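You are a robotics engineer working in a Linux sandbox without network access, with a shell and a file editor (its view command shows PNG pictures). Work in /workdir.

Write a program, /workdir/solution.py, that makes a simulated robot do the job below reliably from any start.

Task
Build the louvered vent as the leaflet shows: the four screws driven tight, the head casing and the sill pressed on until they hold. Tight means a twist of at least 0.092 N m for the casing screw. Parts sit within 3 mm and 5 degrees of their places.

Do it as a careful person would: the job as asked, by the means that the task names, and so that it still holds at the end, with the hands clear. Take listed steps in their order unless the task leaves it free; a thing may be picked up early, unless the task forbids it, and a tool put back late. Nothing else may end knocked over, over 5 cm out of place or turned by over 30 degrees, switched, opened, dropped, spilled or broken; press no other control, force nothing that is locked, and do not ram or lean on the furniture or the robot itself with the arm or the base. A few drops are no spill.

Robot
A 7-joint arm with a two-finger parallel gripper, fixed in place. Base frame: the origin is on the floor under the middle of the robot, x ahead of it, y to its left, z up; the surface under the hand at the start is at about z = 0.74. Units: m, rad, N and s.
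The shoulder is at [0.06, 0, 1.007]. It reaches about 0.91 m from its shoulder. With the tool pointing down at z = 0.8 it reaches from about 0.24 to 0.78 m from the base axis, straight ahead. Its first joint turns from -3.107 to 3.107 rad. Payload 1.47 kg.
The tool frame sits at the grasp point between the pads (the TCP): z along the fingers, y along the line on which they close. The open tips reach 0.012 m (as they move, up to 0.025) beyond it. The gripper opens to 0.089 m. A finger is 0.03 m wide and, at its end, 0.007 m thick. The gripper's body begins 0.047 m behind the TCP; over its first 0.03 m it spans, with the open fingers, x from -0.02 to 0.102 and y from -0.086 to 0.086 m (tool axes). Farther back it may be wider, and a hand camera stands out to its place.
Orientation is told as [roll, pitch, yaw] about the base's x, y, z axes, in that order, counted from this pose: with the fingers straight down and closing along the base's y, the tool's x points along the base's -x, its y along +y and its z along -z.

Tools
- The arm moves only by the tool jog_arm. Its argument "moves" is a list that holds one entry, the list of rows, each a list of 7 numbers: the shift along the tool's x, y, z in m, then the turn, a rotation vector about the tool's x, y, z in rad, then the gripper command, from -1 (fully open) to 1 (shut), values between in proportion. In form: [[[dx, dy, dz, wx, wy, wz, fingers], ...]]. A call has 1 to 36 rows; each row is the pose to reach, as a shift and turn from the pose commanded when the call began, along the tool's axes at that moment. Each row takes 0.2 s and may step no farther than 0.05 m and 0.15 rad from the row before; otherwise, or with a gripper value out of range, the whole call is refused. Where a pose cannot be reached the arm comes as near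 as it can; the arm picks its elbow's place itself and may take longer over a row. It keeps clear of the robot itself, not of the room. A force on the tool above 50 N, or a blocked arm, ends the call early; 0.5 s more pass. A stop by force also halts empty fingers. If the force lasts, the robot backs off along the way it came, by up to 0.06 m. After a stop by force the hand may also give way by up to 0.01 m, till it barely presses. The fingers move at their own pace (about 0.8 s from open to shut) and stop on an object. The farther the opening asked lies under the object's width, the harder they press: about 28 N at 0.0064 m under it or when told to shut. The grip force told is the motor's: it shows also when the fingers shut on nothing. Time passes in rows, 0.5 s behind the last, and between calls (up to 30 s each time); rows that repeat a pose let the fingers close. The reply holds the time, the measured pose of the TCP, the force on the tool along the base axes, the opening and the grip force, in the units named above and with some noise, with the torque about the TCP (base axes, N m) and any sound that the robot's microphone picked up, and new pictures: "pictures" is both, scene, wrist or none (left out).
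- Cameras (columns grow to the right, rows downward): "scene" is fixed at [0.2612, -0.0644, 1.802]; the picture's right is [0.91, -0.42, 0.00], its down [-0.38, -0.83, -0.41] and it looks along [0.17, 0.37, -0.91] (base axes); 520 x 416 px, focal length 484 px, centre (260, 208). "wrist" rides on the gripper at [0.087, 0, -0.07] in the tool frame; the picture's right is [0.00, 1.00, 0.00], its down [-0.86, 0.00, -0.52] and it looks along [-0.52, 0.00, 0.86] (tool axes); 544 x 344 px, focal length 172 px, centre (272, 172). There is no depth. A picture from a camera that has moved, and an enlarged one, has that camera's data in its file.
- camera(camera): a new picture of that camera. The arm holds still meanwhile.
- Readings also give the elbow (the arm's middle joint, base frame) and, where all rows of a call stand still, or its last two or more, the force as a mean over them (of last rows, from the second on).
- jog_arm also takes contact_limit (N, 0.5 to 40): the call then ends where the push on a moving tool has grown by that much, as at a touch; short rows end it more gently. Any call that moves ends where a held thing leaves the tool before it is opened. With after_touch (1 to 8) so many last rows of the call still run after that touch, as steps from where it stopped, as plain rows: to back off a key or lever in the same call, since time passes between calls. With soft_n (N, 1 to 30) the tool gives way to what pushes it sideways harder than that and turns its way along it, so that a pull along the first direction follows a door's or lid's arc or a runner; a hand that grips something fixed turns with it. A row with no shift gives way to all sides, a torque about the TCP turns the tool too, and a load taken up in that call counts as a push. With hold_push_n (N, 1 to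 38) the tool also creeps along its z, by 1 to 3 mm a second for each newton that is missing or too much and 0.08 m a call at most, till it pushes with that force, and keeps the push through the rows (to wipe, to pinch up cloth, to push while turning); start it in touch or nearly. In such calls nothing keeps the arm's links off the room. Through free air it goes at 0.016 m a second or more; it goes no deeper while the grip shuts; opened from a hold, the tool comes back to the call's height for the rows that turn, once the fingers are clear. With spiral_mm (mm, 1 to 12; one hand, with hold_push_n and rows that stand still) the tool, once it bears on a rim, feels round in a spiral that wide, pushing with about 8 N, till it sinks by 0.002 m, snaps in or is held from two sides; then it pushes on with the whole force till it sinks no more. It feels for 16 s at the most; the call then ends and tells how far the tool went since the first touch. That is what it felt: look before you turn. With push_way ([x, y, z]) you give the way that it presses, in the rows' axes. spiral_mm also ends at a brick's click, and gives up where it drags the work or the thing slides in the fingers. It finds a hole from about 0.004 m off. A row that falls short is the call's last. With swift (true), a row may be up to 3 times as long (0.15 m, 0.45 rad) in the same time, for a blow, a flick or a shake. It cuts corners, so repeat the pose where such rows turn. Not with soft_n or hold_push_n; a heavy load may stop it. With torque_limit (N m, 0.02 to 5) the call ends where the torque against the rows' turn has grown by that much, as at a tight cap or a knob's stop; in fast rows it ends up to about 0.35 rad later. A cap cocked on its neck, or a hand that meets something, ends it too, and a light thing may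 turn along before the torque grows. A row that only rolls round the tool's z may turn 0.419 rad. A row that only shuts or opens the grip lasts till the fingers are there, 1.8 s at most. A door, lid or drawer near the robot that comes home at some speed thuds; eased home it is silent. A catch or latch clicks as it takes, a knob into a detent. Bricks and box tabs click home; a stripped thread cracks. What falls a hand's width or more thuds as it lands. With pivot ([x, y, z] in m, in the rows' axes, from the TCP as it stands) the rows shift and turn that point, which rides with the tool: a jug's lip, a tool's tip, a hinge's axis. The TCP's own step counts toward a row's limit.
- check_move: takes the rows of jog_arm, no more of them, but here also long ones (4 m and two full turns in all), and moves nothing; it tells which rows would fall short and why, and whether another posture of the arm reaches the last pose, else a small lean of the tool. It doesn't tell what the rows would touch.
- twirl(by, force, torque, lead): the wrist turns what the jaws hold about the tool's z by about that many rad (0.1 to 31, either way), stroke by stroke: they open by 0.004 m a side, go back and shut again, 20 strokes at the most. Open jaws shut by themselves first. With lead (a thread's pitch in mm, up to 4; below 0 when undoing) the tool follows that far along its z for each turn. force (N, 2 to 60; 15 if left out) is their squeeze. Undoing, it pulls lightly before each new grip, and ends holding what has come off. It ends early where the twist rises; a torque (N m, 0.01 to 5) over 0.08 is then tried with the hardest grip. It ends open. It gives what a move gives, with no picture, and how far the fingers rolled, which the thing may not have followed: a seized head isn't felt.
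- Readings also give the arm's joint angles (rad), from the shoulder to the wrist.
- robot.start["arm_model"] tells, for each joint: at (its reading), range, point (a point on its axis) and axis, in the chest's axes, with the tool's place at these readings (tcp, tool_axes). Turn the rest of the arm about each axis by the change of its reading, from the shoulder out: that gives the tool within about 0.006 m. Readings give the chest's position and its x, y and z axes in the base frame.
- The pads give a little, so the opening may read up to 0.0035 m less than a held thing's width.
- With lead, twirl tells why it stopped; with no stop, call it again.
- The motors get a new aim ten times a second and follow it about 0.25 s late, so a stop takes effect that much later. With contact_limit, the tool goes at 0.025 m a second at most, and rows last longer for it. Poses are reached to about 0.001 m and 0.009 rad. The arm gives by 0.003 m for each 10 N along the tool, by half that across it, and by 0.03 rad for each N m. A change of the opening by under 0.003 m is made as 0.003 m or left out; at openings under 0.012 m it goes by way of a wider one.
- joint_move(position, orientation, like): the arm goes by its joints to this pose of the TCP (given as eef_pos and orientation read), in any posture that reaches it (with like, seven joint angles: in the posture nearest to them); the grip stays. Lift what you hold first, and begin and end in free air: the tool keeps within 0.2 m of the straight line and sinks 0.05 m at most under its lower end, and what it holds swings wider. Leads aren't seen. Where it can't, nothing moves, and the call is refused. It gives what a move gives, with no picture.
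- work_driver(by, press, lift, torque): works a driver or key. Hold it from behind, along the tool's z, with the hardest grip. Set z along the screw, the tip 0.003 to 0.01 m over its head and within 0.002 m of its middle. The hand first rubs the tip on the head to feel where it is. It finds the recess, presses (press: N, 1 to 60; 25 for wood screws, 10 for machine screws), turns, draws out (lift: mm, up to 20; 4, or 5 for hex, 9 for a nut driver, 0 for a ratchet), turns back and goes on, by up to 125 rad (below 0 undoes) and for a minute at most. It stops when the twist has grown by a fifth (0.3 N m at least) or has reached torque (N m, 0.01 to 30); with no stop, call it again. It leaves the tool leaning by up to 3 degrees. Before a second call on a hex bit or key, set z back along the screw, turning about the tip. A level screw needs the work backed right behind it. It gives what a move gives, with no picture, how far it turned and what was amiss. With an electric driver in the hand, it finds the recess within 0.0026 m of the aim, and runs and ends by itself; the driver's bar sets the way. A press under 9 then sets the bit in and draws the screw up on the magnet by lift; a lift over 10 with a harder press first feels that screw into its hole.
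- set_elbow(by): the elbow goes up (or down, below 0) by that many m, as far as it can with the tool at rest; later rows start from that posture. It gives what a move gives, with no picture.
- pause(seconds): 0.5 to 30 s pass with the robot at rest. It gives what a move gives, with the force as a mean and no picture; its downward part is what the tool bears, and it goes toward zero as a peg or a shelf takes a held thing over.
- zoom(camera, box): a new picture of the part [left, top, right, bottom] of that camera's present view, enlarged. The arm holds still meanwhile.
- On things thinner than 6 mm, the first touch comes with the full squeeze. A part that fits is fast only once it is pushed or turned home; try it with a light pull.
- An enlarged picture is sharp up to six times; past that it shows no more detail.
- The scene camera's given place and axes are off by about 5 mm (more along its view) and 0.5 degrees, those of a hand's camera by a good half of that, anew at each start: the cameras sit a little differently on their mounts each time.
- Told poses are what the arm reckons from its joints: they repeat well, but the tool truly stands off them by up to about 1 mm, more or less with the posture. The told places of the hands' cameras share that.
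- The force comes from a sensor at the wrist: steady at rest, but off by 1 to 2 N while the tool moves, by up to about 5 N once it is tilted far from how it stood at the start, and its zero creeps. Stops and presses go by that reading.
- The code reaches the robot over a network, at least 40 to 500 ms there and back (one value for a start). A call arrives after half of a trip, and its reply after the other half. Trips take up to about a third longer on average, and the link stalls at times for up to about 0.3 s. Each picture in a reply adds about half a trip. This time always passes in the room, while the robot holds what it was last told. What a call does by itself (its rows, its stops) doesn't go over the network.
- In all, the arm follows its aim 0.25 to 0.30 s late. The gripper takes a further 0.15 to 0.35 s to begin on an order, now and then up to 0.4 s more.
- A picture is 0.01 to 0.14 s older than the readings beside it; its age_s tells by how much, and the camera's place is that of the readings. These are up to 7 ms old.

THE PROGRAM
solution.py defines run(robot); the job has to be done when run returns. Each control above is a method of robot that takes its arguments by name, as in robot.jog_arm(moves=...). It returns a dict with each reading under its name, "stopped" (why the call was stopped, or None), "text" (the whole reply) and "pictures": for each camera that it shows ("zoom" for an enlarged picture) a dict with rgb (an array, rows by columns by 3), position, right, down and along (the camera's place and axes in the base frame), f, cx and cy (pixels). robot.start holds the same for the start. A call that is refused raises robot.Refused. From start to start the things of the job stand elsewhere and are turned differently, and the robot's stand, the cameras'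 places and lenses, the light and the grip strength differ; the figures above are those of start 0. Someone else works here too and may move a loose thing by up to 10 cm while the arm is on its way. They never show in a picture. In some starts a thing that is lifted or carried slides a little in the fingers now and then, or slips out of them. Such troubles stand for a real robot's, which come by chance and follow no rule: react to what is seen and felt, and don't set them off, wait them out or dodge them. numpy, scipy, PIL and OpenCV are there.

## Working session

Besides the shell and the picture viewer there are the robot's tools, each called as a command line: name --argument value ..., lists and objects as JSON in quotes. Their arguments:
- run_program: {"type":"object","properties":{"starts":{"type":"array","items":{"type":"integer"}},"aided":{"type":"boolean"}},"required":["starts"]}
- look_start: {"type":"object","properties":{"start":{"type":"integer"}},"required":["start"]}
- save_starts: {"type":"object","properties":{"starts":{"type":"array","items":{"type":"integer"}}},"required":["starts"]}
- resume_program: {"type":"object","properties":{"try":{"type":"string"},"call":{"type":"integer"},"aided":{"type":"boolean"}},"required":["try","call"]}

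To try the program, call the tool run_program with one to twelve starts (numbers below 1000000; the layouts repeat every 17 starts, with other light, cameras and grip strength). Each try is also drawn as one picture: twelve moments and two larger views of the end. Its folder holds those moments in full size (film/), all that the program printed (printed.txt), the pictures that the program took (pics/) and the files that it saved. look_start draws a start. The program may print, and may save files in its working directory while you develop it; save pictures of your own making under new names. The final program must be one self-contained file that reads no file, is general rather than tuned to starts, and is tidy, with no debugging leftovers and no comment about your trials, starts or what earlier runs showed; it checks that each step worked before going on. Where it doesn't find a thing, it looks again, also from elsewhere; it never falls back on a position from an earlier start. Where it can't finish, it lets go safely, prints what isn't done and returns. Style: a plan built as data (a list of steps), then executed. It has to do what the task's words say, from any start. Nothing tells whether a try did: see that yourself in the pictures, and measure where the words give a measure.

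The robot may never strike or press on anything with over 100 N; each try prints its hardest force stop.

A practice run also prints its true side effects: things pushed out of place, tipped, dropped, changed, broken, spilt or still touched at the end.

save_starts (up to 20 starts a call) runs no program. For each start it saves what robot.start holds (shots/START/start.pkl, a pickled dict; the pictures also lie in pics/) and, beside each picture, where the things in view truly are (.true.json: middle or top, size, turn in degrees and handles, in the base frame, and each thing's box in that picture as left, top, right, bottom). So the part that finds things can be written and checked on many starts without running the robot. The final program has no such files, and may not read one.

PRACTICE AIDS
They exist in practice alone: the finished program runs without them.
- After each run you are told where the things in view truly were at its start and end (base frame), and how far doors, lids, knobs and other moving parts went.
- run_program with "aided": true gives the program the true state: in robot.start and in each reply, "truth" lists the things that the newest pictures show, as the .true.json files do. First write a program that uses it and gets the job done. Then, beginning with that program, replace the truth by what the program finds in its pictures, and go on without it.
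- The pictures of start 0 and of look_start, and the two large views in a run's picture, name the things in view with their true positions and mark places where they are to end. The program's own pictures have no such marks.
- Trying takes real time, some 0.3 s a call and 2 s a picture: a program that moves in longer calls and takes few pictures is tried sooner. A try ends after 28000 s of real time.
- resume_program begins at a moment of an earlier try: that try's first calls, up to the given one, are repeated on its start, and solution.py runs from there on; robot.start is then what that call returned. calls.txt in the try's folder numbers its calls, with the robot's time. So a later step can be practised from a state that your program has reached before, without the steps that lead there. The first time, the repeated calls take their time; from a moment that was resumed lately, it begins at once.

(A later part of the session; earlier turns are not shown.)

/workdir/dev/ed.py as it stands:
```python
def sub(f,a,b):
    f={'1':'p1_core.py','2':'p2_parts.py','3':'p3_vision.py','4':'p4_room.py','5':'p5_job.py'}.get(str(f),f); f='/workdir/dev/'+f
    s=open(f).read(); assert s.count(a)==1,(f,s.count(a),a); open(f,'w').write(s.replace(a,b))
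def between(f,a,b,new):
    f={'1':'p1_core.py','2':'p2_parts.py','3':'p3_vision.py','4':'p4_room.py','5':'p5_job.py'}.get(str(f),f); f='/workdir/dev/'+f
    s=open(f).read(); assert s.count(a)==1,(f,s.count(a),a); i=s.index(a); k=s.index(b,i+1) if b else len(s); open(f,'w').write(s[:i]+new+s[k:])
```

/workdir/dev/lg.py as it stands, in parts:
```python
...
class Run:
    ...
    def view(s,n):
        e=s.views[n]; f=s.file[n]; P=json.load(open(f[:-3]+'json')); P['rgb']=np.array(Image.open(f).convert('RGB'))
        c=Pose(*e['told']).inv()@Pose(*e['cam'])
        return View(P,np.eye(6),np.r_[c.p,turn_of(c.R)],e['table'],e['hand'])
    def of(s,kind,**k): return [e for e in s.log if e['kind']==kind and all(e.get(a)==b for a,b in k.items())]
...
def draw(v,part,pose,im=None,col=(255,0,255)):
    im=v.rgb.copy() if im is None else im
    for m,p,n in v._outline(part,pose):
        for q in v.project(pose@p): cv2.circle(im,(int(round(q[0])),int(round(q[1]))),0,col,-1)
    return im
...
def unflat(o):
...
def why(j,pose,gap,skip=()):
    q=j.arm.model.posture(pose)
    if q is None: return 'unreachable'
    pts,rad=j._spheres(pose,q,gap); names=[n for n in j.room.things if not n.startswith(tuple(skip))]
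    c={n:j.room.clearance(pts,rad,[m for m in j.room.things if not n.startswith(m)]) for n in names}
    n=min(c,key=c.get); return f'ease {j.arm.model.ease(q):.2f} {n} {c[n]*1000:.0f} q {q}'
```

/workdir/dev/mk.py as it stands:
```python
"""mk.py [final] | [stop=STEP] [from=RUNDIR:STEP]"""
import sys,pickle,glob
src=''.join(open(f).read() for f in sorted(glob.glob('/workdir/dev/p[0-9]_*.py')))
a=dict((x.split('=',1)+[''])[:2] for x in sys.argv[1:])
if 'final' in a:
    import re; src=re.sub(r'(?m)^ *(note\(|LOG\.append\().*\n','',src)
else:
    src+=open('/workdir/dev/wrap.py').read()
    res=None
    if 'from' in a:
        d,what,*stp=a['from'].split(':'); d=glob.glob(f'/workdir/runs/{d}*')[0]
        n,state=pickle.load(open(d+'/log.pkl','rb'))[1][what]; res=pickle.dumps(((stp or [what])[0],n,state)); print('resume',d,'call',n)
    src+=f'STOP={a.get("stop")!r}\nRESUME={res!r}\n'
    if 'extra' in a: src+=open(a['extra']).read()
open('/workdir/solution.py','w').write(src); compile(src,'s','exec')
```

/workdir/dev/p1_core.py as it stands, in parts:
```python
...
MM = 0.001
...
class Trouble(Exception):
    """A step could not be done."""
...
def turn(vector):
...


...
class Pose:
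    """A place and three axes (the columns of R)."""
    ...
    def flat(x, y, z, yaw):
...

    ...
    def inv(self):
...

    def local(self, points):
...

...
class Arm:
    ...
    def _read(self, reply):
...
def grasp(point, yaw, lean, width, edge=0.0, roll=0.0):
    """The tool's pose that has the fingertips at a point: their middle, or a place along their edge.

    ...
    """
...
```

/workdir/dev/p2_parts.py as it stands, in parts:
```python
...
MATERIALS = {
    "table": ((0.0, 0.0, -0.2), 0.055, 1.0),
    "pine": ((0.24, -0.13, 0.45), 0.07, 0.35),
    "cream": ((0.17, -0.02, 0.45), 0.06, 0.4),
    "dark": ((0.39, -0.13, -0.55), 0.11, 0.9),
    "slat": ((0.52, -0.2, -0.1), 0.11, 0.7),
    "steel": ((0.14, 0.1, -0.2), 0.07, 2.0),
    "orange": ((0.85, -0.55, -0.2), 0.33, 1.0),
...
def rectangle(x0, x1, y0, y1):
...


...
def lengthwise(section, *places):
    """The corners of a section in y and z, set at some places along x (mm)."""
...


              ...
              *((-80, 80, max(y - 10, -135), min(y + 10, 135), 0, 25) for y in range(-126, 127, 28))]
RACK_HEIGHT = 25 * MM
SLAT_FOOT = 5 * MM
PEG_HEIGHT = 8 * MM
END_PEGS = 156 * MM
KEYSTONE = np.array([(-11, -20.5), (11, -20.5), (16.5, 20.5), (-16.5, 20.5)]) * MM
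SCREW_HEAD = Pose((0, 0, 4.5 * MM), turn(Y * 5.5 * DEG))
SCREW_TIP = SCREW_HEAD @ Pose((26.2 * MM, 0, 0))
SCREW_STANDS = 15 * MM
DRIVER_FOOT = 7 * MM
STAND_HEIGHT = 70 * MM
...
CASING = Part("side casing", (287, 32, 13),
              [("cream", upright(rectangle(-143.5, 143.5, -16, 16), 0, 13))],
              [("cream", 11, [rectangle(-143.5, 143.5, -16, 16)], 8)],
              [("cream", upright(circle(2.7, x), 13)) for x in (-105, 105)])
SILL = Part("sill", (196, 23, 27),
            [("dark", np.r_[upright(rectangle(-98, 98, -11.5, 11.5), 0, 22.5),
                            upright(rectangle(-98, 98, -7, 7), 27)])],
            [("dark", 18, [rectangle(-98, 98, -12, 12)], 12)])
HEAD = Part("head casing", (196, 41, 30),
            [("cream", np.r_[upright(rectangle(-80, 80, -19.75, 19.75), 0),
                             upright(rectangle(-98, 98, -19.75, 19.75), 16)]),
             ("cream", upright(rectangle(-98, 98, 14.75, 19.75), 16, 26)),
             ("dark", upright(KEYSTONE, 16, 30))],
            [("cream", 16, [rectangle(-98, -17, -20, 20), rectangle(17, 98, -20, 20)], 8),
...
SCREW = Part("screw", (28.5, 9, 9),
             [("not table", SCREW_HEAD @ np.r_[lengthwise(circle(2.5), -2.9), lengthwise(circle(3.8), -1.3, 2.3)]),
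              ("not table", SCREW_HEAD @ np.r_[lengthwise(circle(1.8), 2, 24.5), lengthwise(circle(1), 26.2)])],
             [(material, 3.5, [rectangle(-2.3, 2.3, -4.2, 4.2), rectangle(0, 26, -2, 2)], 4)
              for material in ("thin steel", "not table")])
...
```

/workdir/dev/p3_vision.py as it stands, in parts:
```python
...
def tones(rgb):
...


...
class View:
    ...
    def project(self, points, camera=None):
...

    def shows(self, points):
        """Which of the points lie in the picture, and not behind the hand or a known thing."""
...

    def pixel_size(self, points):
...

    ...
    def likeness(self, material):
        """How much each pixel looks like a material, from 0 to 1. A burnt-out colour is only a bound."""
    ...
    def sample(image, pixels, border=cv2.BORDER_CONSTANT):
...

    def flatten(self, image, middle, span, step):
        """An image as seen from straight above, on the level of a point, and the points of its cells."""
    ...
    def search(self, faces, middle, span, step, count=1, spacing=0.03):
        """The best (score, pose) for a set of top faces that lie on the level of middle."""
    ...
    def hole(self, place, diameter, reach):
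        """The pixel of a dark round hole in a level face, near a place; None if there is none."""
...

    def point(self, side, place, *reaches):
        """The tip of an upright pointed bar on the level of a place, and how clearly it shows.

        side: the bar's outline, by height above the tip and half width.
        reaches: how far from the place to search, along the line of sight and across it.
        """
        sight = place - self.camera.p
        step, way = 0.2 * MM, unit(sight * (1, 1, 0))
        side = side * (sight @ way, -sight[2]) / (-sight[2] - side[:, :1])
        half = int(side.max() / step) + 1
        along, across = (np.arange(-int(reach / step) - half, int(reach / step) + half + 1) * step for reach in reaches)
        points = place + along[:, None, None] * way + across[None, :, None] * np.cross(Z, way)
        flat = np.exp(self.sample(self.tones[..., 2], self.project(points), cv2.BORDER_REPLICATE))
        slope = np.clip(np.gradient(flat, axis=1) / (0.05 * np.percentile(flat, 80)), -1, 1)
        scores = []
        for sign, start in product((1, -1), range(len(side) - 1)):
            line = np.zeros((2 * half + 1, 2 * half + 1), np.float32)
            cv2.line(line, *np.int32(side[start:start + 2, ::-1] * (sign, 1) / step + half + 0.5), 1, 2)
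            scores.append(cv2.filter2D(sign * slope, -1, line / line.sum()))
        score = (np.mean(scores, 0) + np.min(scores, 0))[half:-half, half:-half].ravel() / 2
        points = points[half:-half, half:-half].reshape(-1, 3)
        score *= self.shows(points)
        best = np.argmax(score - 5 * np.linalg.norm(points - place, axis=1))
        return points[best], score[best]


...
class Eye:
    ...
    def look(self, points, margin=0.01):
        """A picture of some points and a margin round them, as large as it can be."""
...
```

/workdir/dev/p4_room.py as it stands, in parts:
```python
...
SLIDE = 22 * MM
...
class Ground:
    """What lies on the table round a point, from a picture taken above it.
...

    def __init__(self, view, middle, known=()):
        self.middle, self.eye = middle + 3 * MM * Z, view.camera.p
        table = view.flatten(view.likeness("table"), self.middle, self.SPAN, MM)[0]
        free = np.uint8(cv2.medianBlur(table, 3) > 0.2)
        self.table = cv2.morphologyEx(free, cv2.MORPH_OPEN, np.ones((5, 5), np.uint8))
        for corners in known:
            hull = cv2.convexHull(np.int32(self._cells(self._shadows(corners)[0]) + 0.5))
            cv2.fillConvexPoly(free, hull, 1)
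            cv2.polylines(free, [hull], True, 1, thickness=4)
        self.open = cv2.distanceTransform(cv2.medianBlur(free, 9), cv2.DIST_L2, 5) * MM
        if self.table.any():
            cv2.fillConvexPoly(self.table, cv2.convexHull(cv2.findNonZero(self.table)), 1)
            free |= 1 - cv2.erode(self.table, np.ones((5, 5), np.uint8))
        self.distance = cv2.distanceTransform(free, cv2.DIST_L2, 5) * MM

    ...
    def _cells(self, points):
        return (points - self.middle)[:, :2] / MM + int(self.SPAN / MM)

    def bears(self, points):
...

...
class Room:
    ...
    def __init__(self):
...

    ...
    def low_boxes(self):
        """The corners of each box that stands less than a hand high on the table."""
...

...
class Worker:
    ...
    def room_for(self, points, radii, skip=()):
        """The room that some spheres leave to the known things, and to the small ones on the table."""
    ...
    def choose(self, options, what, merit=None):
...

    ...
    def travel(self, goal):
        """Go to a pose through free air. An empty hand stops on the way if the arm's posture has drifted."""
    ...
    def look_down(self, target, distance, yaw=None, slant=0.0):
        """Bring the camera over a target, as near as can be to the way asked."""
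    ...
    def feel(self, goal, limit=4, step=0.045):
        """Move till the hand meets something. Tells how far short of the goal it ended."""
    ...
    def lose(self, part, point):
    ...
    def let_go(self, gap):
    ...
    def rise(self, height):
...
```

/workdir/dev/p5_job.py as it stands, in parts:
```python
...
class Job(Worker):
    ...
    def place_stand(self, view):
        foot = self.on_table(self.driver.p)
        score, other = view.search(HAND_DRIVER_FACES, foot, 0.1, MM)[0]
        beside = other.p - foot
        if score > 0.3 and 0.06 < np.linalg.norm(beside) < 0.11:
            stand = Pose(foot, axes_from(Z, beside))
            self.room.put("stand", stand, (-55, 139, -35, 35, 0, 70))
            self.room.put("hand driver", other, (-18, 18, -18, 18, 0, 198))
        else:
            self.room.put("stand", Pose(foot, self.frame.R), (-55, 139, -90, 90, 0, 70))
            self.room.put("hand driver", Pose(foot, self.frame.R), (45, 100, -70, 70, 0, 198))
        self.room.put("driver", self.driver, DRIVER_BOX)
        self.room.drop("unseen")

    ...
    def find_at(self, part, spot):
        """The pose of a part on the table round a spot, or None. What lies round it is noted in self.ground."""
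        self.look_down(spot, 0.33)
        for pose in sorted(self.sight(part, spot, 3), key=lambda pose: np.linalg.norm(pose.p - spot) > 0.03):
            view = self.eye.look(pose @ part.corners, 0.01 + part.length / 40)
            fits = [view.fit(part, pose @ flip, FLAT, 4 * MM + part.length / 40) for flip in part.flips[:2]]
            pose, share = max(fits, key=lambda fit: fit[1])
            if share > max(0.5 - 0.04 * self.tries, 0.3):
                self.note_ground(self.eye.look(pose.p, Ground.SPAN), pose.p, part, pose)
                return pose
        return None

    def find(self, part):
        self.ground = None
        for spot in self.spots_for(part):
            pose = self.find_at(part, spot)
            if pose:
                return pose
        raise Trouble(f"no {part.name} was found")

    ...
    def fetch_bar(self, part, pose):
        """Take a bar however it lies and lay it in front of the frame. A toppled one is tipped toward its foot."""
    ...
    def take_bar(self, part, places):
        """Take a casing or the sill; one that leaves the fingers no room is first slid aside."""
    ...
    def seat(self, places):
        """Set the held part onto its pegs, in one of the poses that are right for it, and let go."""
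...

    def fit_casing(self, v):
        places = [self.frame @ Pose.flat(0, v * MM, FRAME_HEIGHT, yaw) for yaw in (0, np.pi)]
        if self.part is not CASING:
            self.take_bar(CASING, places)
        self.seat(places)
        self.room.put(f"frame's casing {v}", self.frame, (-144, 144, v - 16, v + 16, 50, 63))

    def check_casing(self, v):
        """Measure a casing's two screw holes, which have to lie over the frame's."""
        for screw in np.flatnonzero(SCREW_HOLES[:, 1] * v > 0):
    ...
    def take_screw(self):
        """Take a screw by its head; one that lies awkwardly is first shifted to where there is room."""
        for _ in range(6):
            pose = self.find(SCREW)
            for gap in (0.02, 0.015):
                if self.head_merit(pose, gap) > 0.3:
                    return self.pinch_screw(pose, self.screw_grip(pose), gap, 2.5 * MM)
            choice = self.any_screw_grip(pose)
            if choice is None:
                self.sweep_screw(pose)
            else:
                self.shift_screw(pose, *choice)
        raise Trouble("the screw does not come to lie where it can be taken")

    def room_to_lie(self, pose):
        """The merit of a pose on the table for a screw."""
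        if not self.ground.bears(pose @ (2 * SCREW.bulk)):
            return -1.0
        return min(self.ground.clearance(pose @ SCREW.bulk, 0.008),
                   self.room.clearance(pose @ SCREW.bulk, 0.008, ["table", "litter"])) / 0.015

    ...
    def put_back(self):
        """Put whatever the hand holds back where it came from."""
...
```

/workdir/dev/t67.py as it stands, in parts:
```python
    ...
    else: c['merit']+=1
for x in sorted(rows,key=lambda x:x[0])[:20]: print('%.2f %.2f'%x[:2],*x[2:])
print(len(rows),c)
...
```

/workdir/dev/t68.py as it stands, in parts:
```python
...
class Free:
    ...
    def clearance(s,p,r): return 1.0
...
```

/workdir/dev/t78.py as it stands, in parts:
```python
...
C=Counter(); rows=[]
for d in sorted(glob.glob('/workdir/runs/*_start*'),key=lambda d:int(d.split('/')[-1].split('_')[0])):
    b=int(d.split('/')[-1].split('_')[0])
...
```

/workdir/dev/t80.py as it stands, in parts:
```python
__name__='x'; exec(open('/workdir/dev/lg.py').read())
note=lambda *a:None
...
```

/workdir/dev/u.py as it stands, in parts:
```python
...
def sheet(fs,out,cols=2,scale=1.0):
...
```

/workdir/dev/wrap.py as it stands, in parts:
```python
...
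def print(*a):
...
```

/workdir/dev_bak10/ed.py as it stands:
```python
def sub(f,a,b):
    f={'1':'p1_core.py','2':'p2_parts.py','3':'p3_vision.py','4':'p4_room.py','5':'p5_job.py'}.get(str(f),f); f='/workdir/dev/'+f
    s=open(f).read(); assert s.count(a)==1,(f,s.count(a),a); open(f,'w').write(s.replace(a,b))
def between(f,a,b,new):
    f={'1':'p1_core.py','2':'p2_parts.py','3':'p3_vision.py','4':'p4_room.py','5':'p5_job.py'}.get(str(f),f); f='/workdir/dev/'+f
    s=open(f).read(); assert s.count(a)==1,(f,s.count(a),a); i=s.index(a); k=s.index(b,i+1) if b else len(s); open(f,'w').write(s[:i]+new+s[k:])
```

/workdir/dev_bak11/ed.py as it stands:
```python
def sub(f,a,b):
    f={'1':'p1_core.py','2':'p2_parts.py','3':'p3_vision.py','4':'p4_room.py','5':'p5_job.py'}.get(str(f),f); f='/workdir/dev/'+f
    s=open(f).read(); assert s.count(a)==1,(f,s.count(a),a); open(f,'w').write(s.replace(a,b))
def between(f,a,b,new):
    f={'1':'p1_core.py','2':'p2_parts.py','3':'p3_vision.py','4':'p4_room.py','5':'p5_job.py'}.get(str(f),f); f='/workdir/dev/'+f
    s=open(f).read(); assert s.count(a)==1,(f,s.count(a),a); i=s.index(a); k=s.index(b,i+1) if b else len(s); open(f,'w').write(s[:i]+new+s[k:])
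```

View /workdir/pics/a.png

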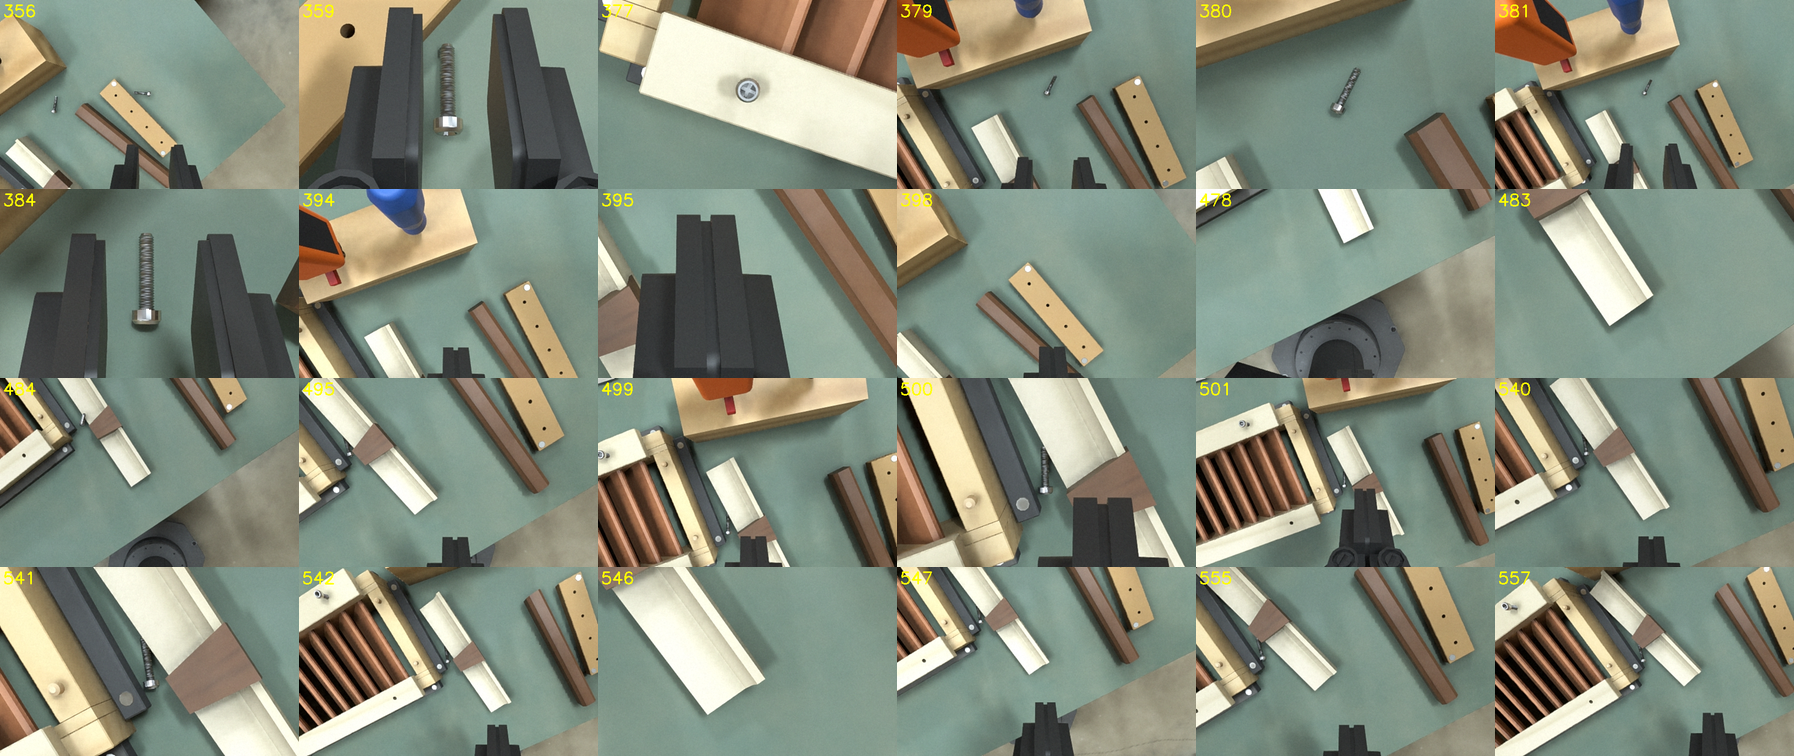

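```bash
cd /workdir/dev; cat > t81.py <<'E'
__name__='x'; exec(open('/workdir/dev/lg.py').read())
rows=[]
for d in sorted(glob.glob('/workdir/runs/*_start*')):
    b=int(d.split('/')[-1].split('_')[0])
    if b<82: continue
    try: r=Run(d.split('/')[-1])
    except Exception as x: continue
    by={}
    for e in r.of('fit',part='screw'):
        if e['reach']>0.004 and e['share']>by.get(e['n'],{'share':0.25})['share']: by[e['n']]=e
    for n,e in by.items():
        try: v=r.view(n)
        except Exception: continue
        pose=Pose(*e['out']); 
        pts=pose@(SCREW_HEAD@np.array([(x,y,0) for x in np.linspace(4,22,19) for y in(-1,0,1)])*1 if 0 else SCREW_HEAD@(np.array([(x,y,0) for x in np.linspace(4,22,19) for y in(-1,0,1)])*MM))
        px=v.project(pts)[None]
        t=np.array([v.sample(np.ascontiguousarray(v.tones[...,k]),px)[0] for k in range(3)])
        st=v.sample(v.likeness('steel'),px)[0].mean()
        c=v.project(pose@SCREW.middle); s=int(0.025/v.pixel_size(pose.p))
        im=cv2.resize(cv2.getRectSubPix(draw(v,SCREW,pose),(2*s,2*s),tuple(map(float,c))),(130,130))
        rows.append((d.split('/')[-1],n,e['share'],st,np.median(t,1),t[2].std(),im))
pickle.dump(rows,open('/tmp/rows.pkl','wb'))
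hi=[r for r in rows if r[2]>0.8]; print(len(rows),len(hi))
np.set_printoptions(precision=2)
print('steel',np.percentile([r[3] for r in hi],[0,1,5,50,100])); print('tones',np.percentile([r[4] for r in hi],[0,1,50,99,100],axis=0)); print('std',np.percentile([r[5] for r in hi],[0,1,5,50,100]))
lo=sorted([r for r in rows if r[2]<=0.8],key=lambda r:-r[3]); print(len(lo))
ims=[]
for r in lo[:112]:
    im=r[6].copy(); cv2.putText(im,'%.2f %.2f'%(r[2],r[3]),(2,12),0,0.45,(255,255,0),1); cv2.putText(im,'%.2f %.2f'%(r[4][2],r[5]),(2,126),0,0.45,(255,0,0),1); ims.append(im)
sheet(ims,'/workdir/pics/a.png',14)
E
python3 t81.py
```

```text
585 534
steel [0.5  0.54 0.6  0.72 0.87]
tones [[ 0.09  0.03 -0.99]
 [ 0.1   0.04 -0.76]
 [ 0.11  0.08 -0.42]
 [ 0.15  0.11 -0.13]
 [ 0.18  0.11 -0.04]]
std [0.08 0.15 0.16 0.21 0.33]
51
```

View /workdir/pics/a.png

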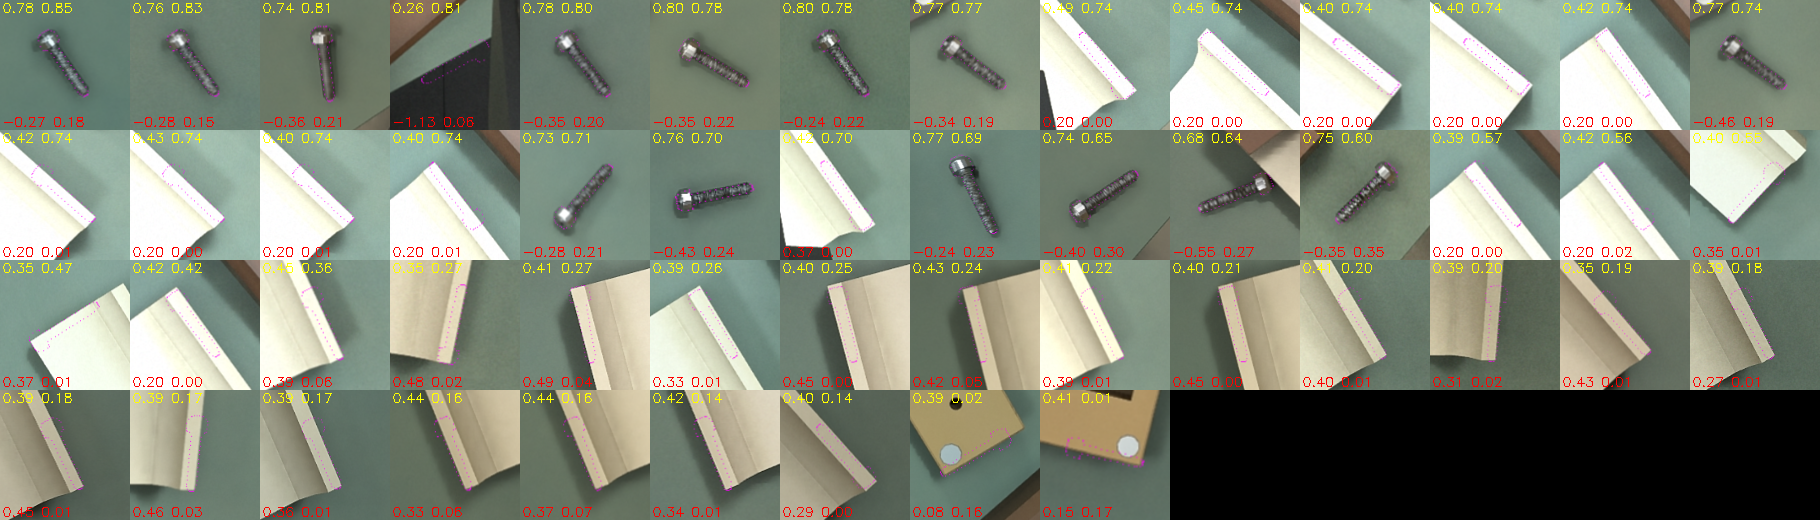

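```bash
cd /workdir/dev; cat > t82.py <<'E'
__name__='x'; exec(open('/workdir/dev/lg.py').read())
from multiprocessing import Pool
cv2.setNumThreads(1)
variants=[(-0.2,2.0),(-0.5,0.8),(-0.6,0.6)]
def one(d):
    out=[]
    try: r=Run(d.split('/')[-1])
    except Exception as x: return out
    true=[Pose(*e['out']).p for e in r.of('fit',part='screw') if e['reach']>0.004 and e['share']>0.65]
    ss=[e for e in r.of('search') if e['faces'][0][0]=='thin steel' and e['step']=='stand screw 1'][:7]
    for e in ss:
        try: v=r.view(e['n'])
        except Exception: continue
        res=[]
        for b,l in variants:
            MATERIALS['steel']=((0.14,0.1,b),0.07,l)
            f=v.search(SCREW.faces,e['middle'],e['span'],MM,5,0.03)
            res.append([(s,bool(true) and min(np.linalg.norm(p.p-t) for t in true)<0.03) for s,p in f])
        out.append(res)
    return out
ds=[d for d in sorted(glob.glob('/workdir/runs/*_start*')) if int(d.split('/')[-1].split('_')[0]) in (104,108,114)]
import os
from multiprocessing.pool import ThreadPool
R=[x for d in ds[::2] for x in one(d)]
np.set_printoptions(precision=2)
for k,vv in enumerate(variants):
    t=[s for res in R for s,ok in res[k] if ok and s>0.2]; f=[s for res in R for s,ok in res[k] if not ok]
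    print(vv,len(t),np.percentile(t,[2,10,50]),'false>0.24:',sum(s>0.24 for s in f),'>0.3',sum(s>0.3 for s in f),'true>0.24',sum(s>0.24 for s in t))
E
nproc; time python3 t82.py; python3 - <<'E'
import sys; sys.path.insert(0,'/workdir/dev')
from u import *
fs=sorted(glob.glob('/workdir/runs/113_start172/pics/*.png'))
sheet(fs[-4:],'/workdir/pics/a.png',2,1.2); print(fs[-4:])
E
```

```text
2
(-0.2, 2.0) 127 [0.21 0.24 0.45] false>0.24: 64 >0.3 12 true>0.24 112
(-0.5, 0.8) 127 [0.21 0.24 0.43] false>0.24: 52 >0.3 6 true>0.24 115
(-0.6, 0.6) 123 [0.21 0.25 0.41] false>0.24: 56 >0.3 1 true>0.24 118
['/workdir/runs/113_start172/pics/670_zoom.png', '/workdir/runs/113_start172/pics/673_zoom.png', '/workdir/runs/113_start172/pics/675_zoom.png', '/workdir/runs/113_start172/pics/678_zoom.png']
real	2m1.116s
user	2m0.872s
sys	0m0.332s
```

View /workdir/pics/a.png

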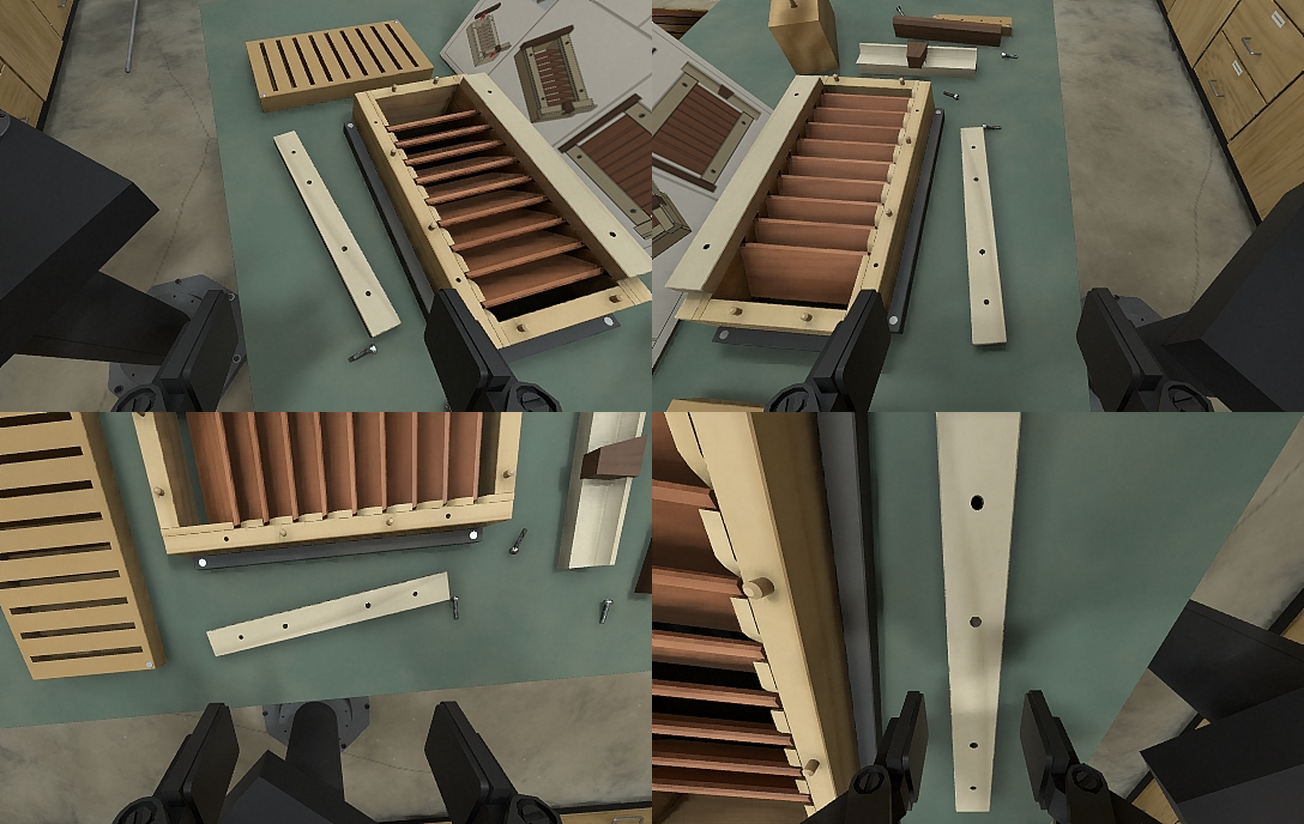

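```bash
cd /workdir/dev; cat > e_.py <<'E'
from ed import *
sub(2,'"steel": ((0.14, 0.1, -0.2), 0.07, 2.0),','"steel": ((0.14, 0.1, -0.5), 0.07, 0.75),')
sub(2,'SCREW_STANDS = 15 * MM\n','SCREW_SHANK = SCREW_HEAD @ lengthwise(rectangle(-0.6, 0.6, 0, 0), *range(4, 23))\nSCREW_STANDS = 15 * MM\n')
sub(2,'PEG_HEIGHT = 8 * MM\n','PEG_HEIGHT = 8 * MM\nPEG_HOLES = np.array([(-50, 0, 13), (50, 0, 13)]) * MM\n')
sub(3,'''    def point(self, side, place, *reaches):''','''    def shows_thread(self, points):
        """Whether some points show as mottled steel."""
        pixels = self.project(points)[None]
        return (self.sample(self.likeness("steel"), pixels).mean() > 0.25
                and self.sample(self.tones, pixels)[..., 2].std() > 0.07)

    def point(self, side, place, *reaches):''')
sub(5,"if score > 0.3 and 0.06 <","if score > 0.12 and 0.06 <")
sub(5,'''            if share > max(0.5 - 0.04 * self.tries, 0.3):
''','''            doubtful = part is SCREW and not view.shows_thread(pose @ SCREW_SHANK)
            if share > (0.6 if doubtful else max(0.5 - 0.04 * self.tries, 0.3)):
''')
sub(5,'''        """Take a screw by its head; one that lies awkwardly is first shifted to where there is room."""
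        for _ in range(6):
            pose = self.find(SCREW)
''','''        """Take a screw by its head; one that lies awkwardly is first shifted to where there is room."""
        self.put_back()
        if self.tries > 1 and SCREW in self.astray:
            self.clear_round(self.astray.pop(SCREW))
        for _ in range(6):
            pose = self.find(SCREW)
            self.astray[SCREW] = pose.p
''')
sub(5,'''    def room_to_lie(self, pose):''','''    def clear_round(self, spot):
        """Carry the head casing and the sill to the front of the frame, if they hem in a screw at a spot."""
        for part in (HEAD, SILL):
            pose = self.find_at(part, spot)
            if pose and np.linalg.norm(pose @ part.bulk - spot, axis=1).min() < 0.06:
                self.fetch_bar(part, pose)
        self.leads[SCREW].insert(0, spot)

    def room_to_lie(self, pose):''')
sub(5,'''            self.take_bar(CASING, places)
        self.seat(places)
''','''            self.take_bar(CASING, places)
        if self.tries and self.upside_down():
            self.turn_over()
            raise Trouble("the side casing lay upside down")
        self.seat(places)
''')
sub(5,'''    def fit_casing(self, v):''','''    def upside_down(self):
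        """Whether the held casing shows the holes for its pegs."""
        holes = self.arm.tool @ self.hold @ PEG_HOLES
        view = self.eye.look(holes, 0.02)
        return any(view.hole(hole, 6.3 * MM, 8 * MM) is not None for hole in holes[view.shows(holes)])

    def turn_over(self):
        """Lay the held casing along an edge of the empty rack, and roll it off that edge with a finger."""
        self.look_down(self.rack.p, 0.4)
        self.ground = Ground(self.eye.look(self.rack.p, 0.26), self.rack.p, self.room.low_boxes(), 0.26)

        def push_for(bed):
            return grasp(bed.p + 2 * MM * Z, (bed @ self.hold.inv()).yaw, 0, 0.07)

        def merit(option):
            bed, way = option
            landing = (bed + 0.07 * way - RACK_HEIGHT * Z) @ CASING.bulk
            if not self.ground.bears(landing + 0.03 * way) or min(self.room_for(landing, 0.01, ["table"])) < 0:
                return -1.0
            return min(self.merit(tool, 0.07, ["rack", "litter"])
                       for tool in (bed @ self.hold.inv(), push_for(bed) + 0.1 * way))

        options = []
        for quarter, about, along in product(range(4), (1, -1), (0, 0.04, -0.04)):
            edge = self.rack @ Pose(RACK_HEIGHT * Z, turn(Z * quarter * np.pi / 2))
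            bed = edge @ Pose.flat(RACK_HALF[quarter % 2] - 0.018, along, 0, about * np.pi / 2)
            options.append((0.3 * (quarter % 2) + 5 * abs(along), (bed, edge.x)))
        bed, way = self.choose(options, "turn the side casing over", merit)
        push, self.ground = push_for(bed), None
        self.travel(bed @ self.hold.inv() + SLIDE * Z)
        self.feel(bed @ self.hold.inv() - 3 * MM * Z, 2.5, 2 * MM)
        self.lose(CASING, bed.p + 0.07 * way)
        self.let_go(0.07)
        self.feel(push)
        self.feel(push + 0.1 * way, 6)
        self.rise(0.04)

    def fit_casing(self, v):''')
sub(2,'RACK_HEIGHT = 25 * MM\n','RACK_HALF = np.array([80, 135]) * MM\nRACK_HEIGHT = 25 * MM\n')
sub(4,'''    def __init__(self, view, middle, known=()):
        self.middle, self.eye = middle + 3 * MM * Z, view.camera.p
        table = view.flatten(view.likeness("table"), self.middle, self.SPAN, MM)[0]''','''    def __init__(self, view, middle, known, span=SPAN):
        self.middle, self.span, self.eye = middle + 3 * MM * Z, span, view.camera.p
        table = view.flatten(view.likeness("table"), self.middle, span, MM)[0]''')
sub(4,"/ MM + int(self.SPAN / MM)","/ MM + int(self.span / MM)")
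E
python3 e_.py; grep -n "def bears" -A3 p4_room.py; grep -n "==" ../runs/114_start172/log.txt | sed -n 14,20p; grep -n "==" ../runs/114_start166/log.txt | sed -n 18,24p; awk '{printf "%s", substr($4,1,1)} NR%10==0{printf "|%d|",NR}' ../runs/113_start172/calls.txt | cut -c300-620
```

```text
45:    def bears(self, points):
46-        return View.sample(self.table, self._cells(points)[None]).all()
47-
48-    def shows_empty(self, points, radii):
104:[191] == slat 9 t 428.7
110:[207] == measure the frame once more t 468.8
116:[212] == far side casing t 471.5
127:[238] == check the far side casing t 518.9
130:[243] == near side casing t 528.5
139:[263] == check the near side casing t 564.8
142:[268] == stand screw 1 t 573.6
129:[234] == near side casing t 433.9
153:[279] == check the near side casing t 512.6
156:[284] == stand screw 1 t 520.0
185:[330] == stand screw 2 t 586.2
207:[368] == stand screw 3 t 650.9
226:[395] == stand screw 4 t 689.5
248:[433] == drive screw 1 t 753.0
zj|210|zjzzzjjjjj|220|zjjjjjjjjj|230|jzjzjzzzjj|240|zjjjjjjjjz|250|zzjjjjzjzj|260|jjjzjzjjzj|270|zjjzjjzjjz|280|jjjjjjjjjj|290|jjjjjjjjjj|300|jjjjjjjjjj|310|jjjjjjjjjj|320|jjjjjjjjjj|330|jjjjjjjjjj|340|jjjjjjjjjj|350|jjjjjjjjzj|360|zjjzjzjjzj|370|jjjjjjjjjj|380|jjjjjjjjjj|390|jjjjjjjjjj|400|jjjjjjjjjj|410|jjjjjjjjjj|420
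```

```bash
cd /workdir/dev; cat > x_o.py <<'E'
_co=carry_out; _first=[True]
def carry_out(job,step):
    if _first[0]:
        _first[0]=False
        a=job.arm; a._read(STATE['robot'].start); a.aim=a.tool; a.readings=1; a.fingers=float(np.clip(1-2*a.gap/a.OPEN,-1,1)); job.part=None
        SETUP(job)
        what,action,*args=step; c=[0]
        def act(job,*a):
            c[0]+=1
            if c[0]<=SKIP: raise Trouble('skipped try')
            return action(job,*a)
        step=(what,act,*args)
    return _co(job,step)
E
cat x_o.py > x172.py; cat >> x172.py <<'E'
SKIP=1
def SETUP(job): job.lose(CASING,job.frame@(0,-0.19,0))
E
python3 mk.py "from=114_start172:near side casing" "stop=stand screw 1" extra=x172.py
```

```text
resume /workdir/runs/114_start172 call 243
```

resume_program --try "113_start172" --call 280

```text
start 172: the program ran to its end; ended at 923 s after 121 calls; force stops 0; side effects: none; picture: runs/115_start172/film.png
truly, at the start (base frame, m): louver slat middle [0.197, 0.479, 0.774], turned 45.0 degrees; louver slat middle [0.216, 0.499, 0.774], turned 45.0 degrees; louver slat middle [0.236, 0.519, 0.774], turned 45.0 degrees; louver slat middle [0.256, 0.539, 0.774], turned 45.0 degrees; louver slat middle [0.276, 0.559, 0.774], turned 45.0 degrees; louver slat middle [0.296, 0.578, 0.774], turned 45.0 degrees; louver slat middle [0.315, 0.598, 0.774], turned 45.0 degrees; louver slat middle [0.335, 0.618, 0.774], turned 45.0 degrees; louver slat middle [0.355, 0.638, 0.774], turned 45.0 degrees; side casing middle [0.376, 0.235, 0.746], turned -45.0 degrees; side casing middle [0.365, 0.328, 0.746], turned -50.0 degrees; head casing middle [0.704, 0.172, 0.755], turned -45.0 degrees; dark sill middle [0.744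, 0.078, 0.753], turned -50.0 degrees; casing screw middle [0.512, 0.176, 0.743], turned -58.0 degrees; electric cross screwdriver middle [0.852, 0.286, 0.899], turned -24.0 degrees; vent frame middle [0.534, 0.392, 0.769], turned -45.0 degrees
truly, at the end (base frame, m): 
[243] near side casing: skipped try
[259] near side casing: no way to turn the side casing over
[263] near side casing: no way to turn the side casing over
[289] near side casing: no way to turn the side casing over
[293] near side casing: no way to turn the side casing over
[297] near side casing: no way to turn the side casing over
[324] near side casing: no way to turn the side casing over
[328] near side casing: no way to turn the side casing over
[332] near side casing: no way to turn the side casing over
[358] near side casing: no way to turn the side casing over
[364] Not done: near side casing, check the near side casing, stand screw 1, stand screw 2, stand screw 3,
```

```bash
cd /workdir/dev; cat > t83.py <<'E'
__name__='x'; exec(open('/workdir/dev/lg.py').read())
note=lambda *a:None
r=Run('115_start172'); j=self=unflat(r.saved['@259'][1]); j.eye.arm=j.arm
v=r.view(259); print(j.frame.local(j.rack.p)*1000,np.degrees(j.rack.yaw-j.frame.yaw))
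j.ground=Ground(v,j.rack.p,j.room.low_boxes(),0.26)
cv2.imwrite('/workdir/pics/b.png',np.hstack([cv2.resize(v.rgb[...,::-1],(824,521)),np.dstack([np.uint8(np.clip(j.ground.distance[::-1]*1000*10,0,255))]*2+[j.ground.table[::-1]*255])]))
def push_for(bed): return grasp(bed.p + 2 * MM * Z, (bed @ self.hold.inv()).yaw, 0, 0.07)
for quarter, about, along in product(range(4), (1, -1), (0,)):
    edge = self.rack @ Pose(RACK_HEIGHT * Z, turn(Z * quarter * np.pi / 2))
    bed = edge @ Pose.flat(RACK_HALF[quarter % 2] - 0.018, along, 0, about * np.pi / 2); way=edge.x
    landing = (bed + 0.07 * way - RACK_HEIGHT * Z) @ CASING.bulk
    print(j.frame.R.T@way,self.ground.bears(landing + 0.03 * way),np.array(self.room_for(landing, 0.01, ["table"]))*1000,[why(j,t,0.07,['rack','litter'])[:36] for t in (bed @ self.hold.inv(), push_for(bed) + 0.1 * way)])
E
python3 t83.py
```

```text
[-299.2  -64.6    0. ] 180.1088378821831
[-1. -0.  0.] True [ 15.2 -10. ] ["ease 0.43 leaflet's foot 24 q [ 1.3 ", 'ease 0.55 table 20 q [ 1.4  1.   0. ']
[-1. -0.  0.] True [ 15.2 -10. ] ["ease 0.78 leaflet's foot 24 q [ 1.3 ", 'ease 0.59 table 20 q [ 1.4  1.   0. ']
[ 0. -1.  0.] False [ 26. -10.] ['ease 0.48 table 25 q [1.3 0.3 0.  2.', 'ease 0.35 table 20 q [ 1.4  0.1  0. ']
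[ 0. -1.  0.] False [ 26. -10.] ['ease 0.50 table 25 q [ 1.3  0.4  0. ', 'ease 0.35 table 20 q [ 1.4  0.1  0. ']
[1. 0. 0.] True [-14.4 -10. ] ['ease 0.67 frame 22 q [ 1.1  0.6  0. ', 'ease 0.58 frame -10 q [ 0.9  0.5  0.']
[1. 0. 0.] True [-14.4 -10. ] ['ease 0.24 frame 22 q [ 1.1  0.5  0. ', 'ease 0.06 frame -10 q [ 0.9  0.5  0.']
[-0.  1.  0.] False [-14.1 -10. ] ['ease 0.22 frame -9 q [ 1.2  1.1  0. ', 'unreachable']
[-0.  1.  0.] False [-14.1 -10. ] ['ease 0.36 frame -9 q [1.1 1.1 0.  0.', 'unreachable']
```

View /workdir/pics/b.png

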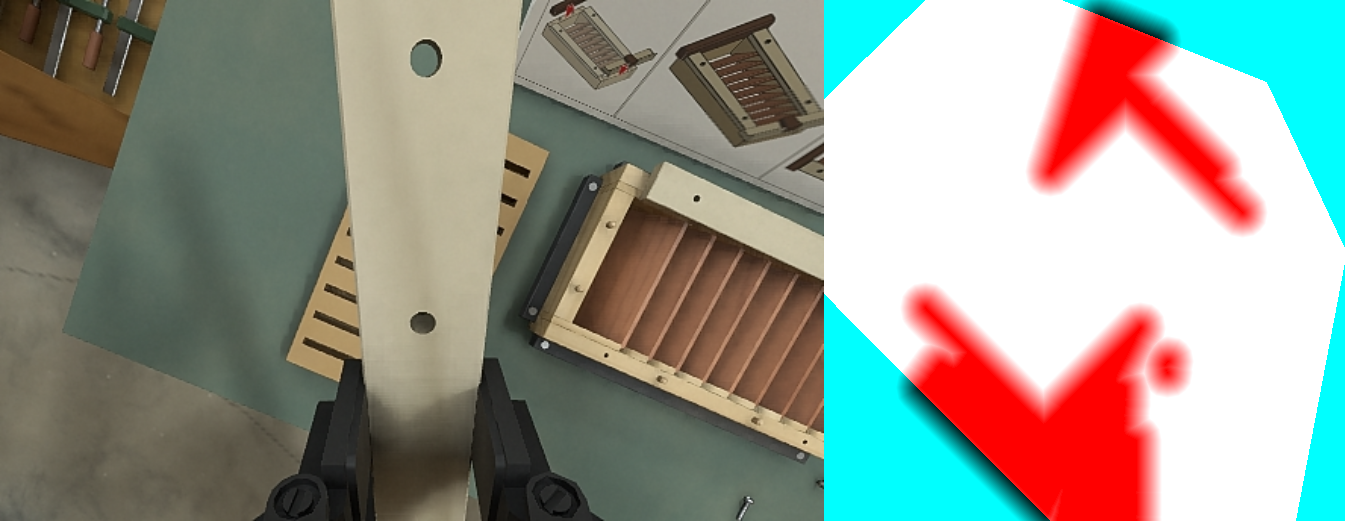

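```bash
cd /workdir/dev; cat > e_.py <<'E'
from ed import *
sub(5,'''        self.look_down(self.rack.p, 0.4)
        self.ground = Ground(self.eye.look(self.rack.p, 0.26), self.rack.p, self.room.low_boxes(), 0.26)
''','''        self.ground = None
        self.look_down(self.rack.p, 0.4)
        ground = Ground(self.eye.look(self.rack.p, 0.26), self.rack.p, (), 0.26)
''')
sub(5,'''if not self.ground.bears(landing + 0.03 * way) or min(self.room_for(landing, 0.01, ["table"])) < 0:''',
'''if not ground.bears(landing + 0.03 * way) or self.room.clearance(landing, 0, ["table", "litter"]) < 0.01:''')
sub(5,"        push, self.ground = push_for(bed), None\n","")
sub(5,'''        self.feel(push)
        self.feel(push + 0.1 * way, 6)''','''        self.feel(push_for(bed))
        self.feel(push_for(bed) + 0.1 * way, 6)''')
E
python3 e_.py; python3 mk.py "from=114_start172:near side casing" "stop=stand screw 1" extra=x172.py
```

```text
resume /workdir/runs/114_start172 call 243
```

resume_program --try "113_start172" --call 280

```text
start 172: the program ran to its end; ended at 781 s after 60 calls; force stops 0; side effects: none; picture: runs/116_start172/film.png
truly, at the start (base frame, m): louver slat middle [0.197, 0.479, 0.774], turned 45.0 degrees; louver slat middle [0.216, 0.499, 0.774], turned 45.0 degrees; louver slat middle [0.236, 0.519, 0.774], turned 45.0 degrees; louver slat middle [0.256, 0.539, 0.774], turned 45.0 degrees; louver slat middle [0.276, 0.559, 0.774], turned 45.0 degrees; louver slat middle [0.296, 0.578, 0.774], turned 45.0 degrees; louver slat middle [0.315, 0.598, 0.774], turned 45.0 degrees; louver slat middle [0.335, 0.618, 0.774], turned 45.0 degrees; louver slat middle [0.355, 0.638, 0.774], turned 45.0 degrees; side casing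 middle [0.376, 0.235, 0.746], turned -45.0 degrees; side casing middle [0.365, 0.328, 0.746], turned -50.0 degrees; head casing middle [0.704, 0.172, 0.755], turned -45.0 degrees; dark sill middle [0.744, 0.078, 0.753], turned -50.0 degrees; casing screw middle [0.512, 0.176, 0.743], turned -58.0 degrees; electric cross screwdriver middle [0.852, 0.286, 0.899], turned -24.0 degrees; vent frame middle [0.534, 0.392, 0.769], turned -45.0 degrees
truly, at the end (base frame, m): louver slat middle [0.455, 0.473, 0.767], turned -45.0 degrees; louver slat middle [0.613, 0.314, 0.767], turned -45.0 degrees; louver slat middle [0.593, 0.334, 0.767], turned -45.0 degrees; louver slat middle [0.573, 0.353, 0.767], turned -45.0 degrees; louver slat middle [0.554, 0.374, 0.767], turned -45.0 degrees; louver slat middle [0.533, 0.393, 0.767], turned -45.0 degrees; louver slat middle [0.514, 0.413, 0.767], turned -45.0 degrees; louver slat middle [0.494, 0.433, 0.767], turned -45.0 degrees; louver slat middle [0.474, 0.453, 0.767], turned -45.0 degrees; side casing middle [0.586, 0.445, 0.796], turned -45.0 degrees; side casing middle [0.481, 0.341, 0.796], turned 135.0 degrees; head casing middle [0.704, 0.172, 0.755], turned -45.0 degrees; dark sill middle [0.744, 0.078, 0.753], turned -50.0 degrees; casing screw middle [0.625, 0.033, 0.743], turned 158.0 degrees; casing screw middle [0.609, 0.177, 0.743], turned -53.0 degrees; casing screw middle [0.878, 0.094, 0.743], turned 100.0 degrees
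[243] near side casing: skipped try
[265] near side casing: the side casing lay upside down
[303] exit
```

```bash
cd /workdir; cut -c1-170 runs/116_start172/log.txt | grep -v "^ \[" | sed -n 8,40p
```

```text
[254]    shut side casing True 31.9 tool z [   0.    0. -100.]
[256]    hole [ -65.5 -168.4   72.9]
[261]     jog_arm {'contact_limit': 2.5} stop: stopped in row 13: touch [] F [-0.5, -0.5, 0.5] M [-0.02, -0.03, -0.01] gap 0.0319 z 0.7913
[261]    feel short 4.2 tcp [-360.8  -79.1   51.2] q [ 1.   0.7  0.4  1.6 -0.4  0.9 -2.4]
[263]    feel short -0.1 tcp [-360.2  -64.7   44.6] q [ 1.   0.8  0.4  1.5 -0.4  0.9 -2.4]
[264]    feel short 0.3 tcp [-460.9  -64.6   44.7] q [ 1.2  1.   0.4  1.1 -0.4  1.1 -2.3]
[265] PRINT near side casing: the side casing lay upside down
[269]    UNWIND [ 0.2  0.4  0.8  2.1  1.1  0.7 -2.1] [ 0.9  0.3 -0.   2.1  1.3  1.  -2.2] took 2.099999999999909
[278]    search cream [('0.81', -414, -61)]
[278]    FITS ['0.41 0.9', '0.74 1.0', '0.74 1.0', '0.74 1.0', '0.35 -0.5', '0.17 0.5', '0.44 -0.7', '0.44 -0.7', '0.17 0.5', '0.35 -0.5']
[278]    SURVEY side casing 1.4284575547766771 0.7382074771543176 [-413.4  -62.7    6.8] [[ 0. -1.  0.]
[282]    UNWIND [ 0.9  0.8  0.7  1.3 -0.5  1.2 -2.3] [ 1.3  0.7  0.1  1.4 -0.   1.1 -2.5] took 1.7999999999999545
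[284]    fit side casing share 1.00 at [-413.3  -62.7    0. ] d [ 0.1 -0.3  0. ] [0. 0. 0.]
[286]    feel short -0.3 tcp [-413.4  -78.    24.7] q [ 1.3  0.8  0.1  1.4 -0.1  0.9 -2.5]
[287]    shut side casing True 31.9 tool z [   0.    0. -100.]
[289]    hole None
[289]    hole None
[292]     jog_arm {'contact_limit': 4} stop: stopped in row 11: touch [] F [-0.9, -1.3, 0.3] M [0.1, -0.08, -0.01] gap 0.0319 z 0.8219
[292]    feel short 9.2 tcp [-15.2 -73.7  82. ] q [ 1.   0.4 -0.3  1.9  0.2  0.8 -1.8]
[296]     jog_arm {'hold_push_n': 10, 'spiral_mm': 4} stop: stopped in row 4: it sank and bears again, or is held from two sides; the commanded pose is now the measured o
[296]    SPIRAL 0.23404962253503747 [ 0.  -0.4  0.2]
[298] == check the near side casing t 770.8
[301]    hole [-105.1  -73.6   63. ]
[303]    hole [104.6 -73.7  63. ]
[303] == stand screw 1 t 779.8
[303] PRINT exit
```

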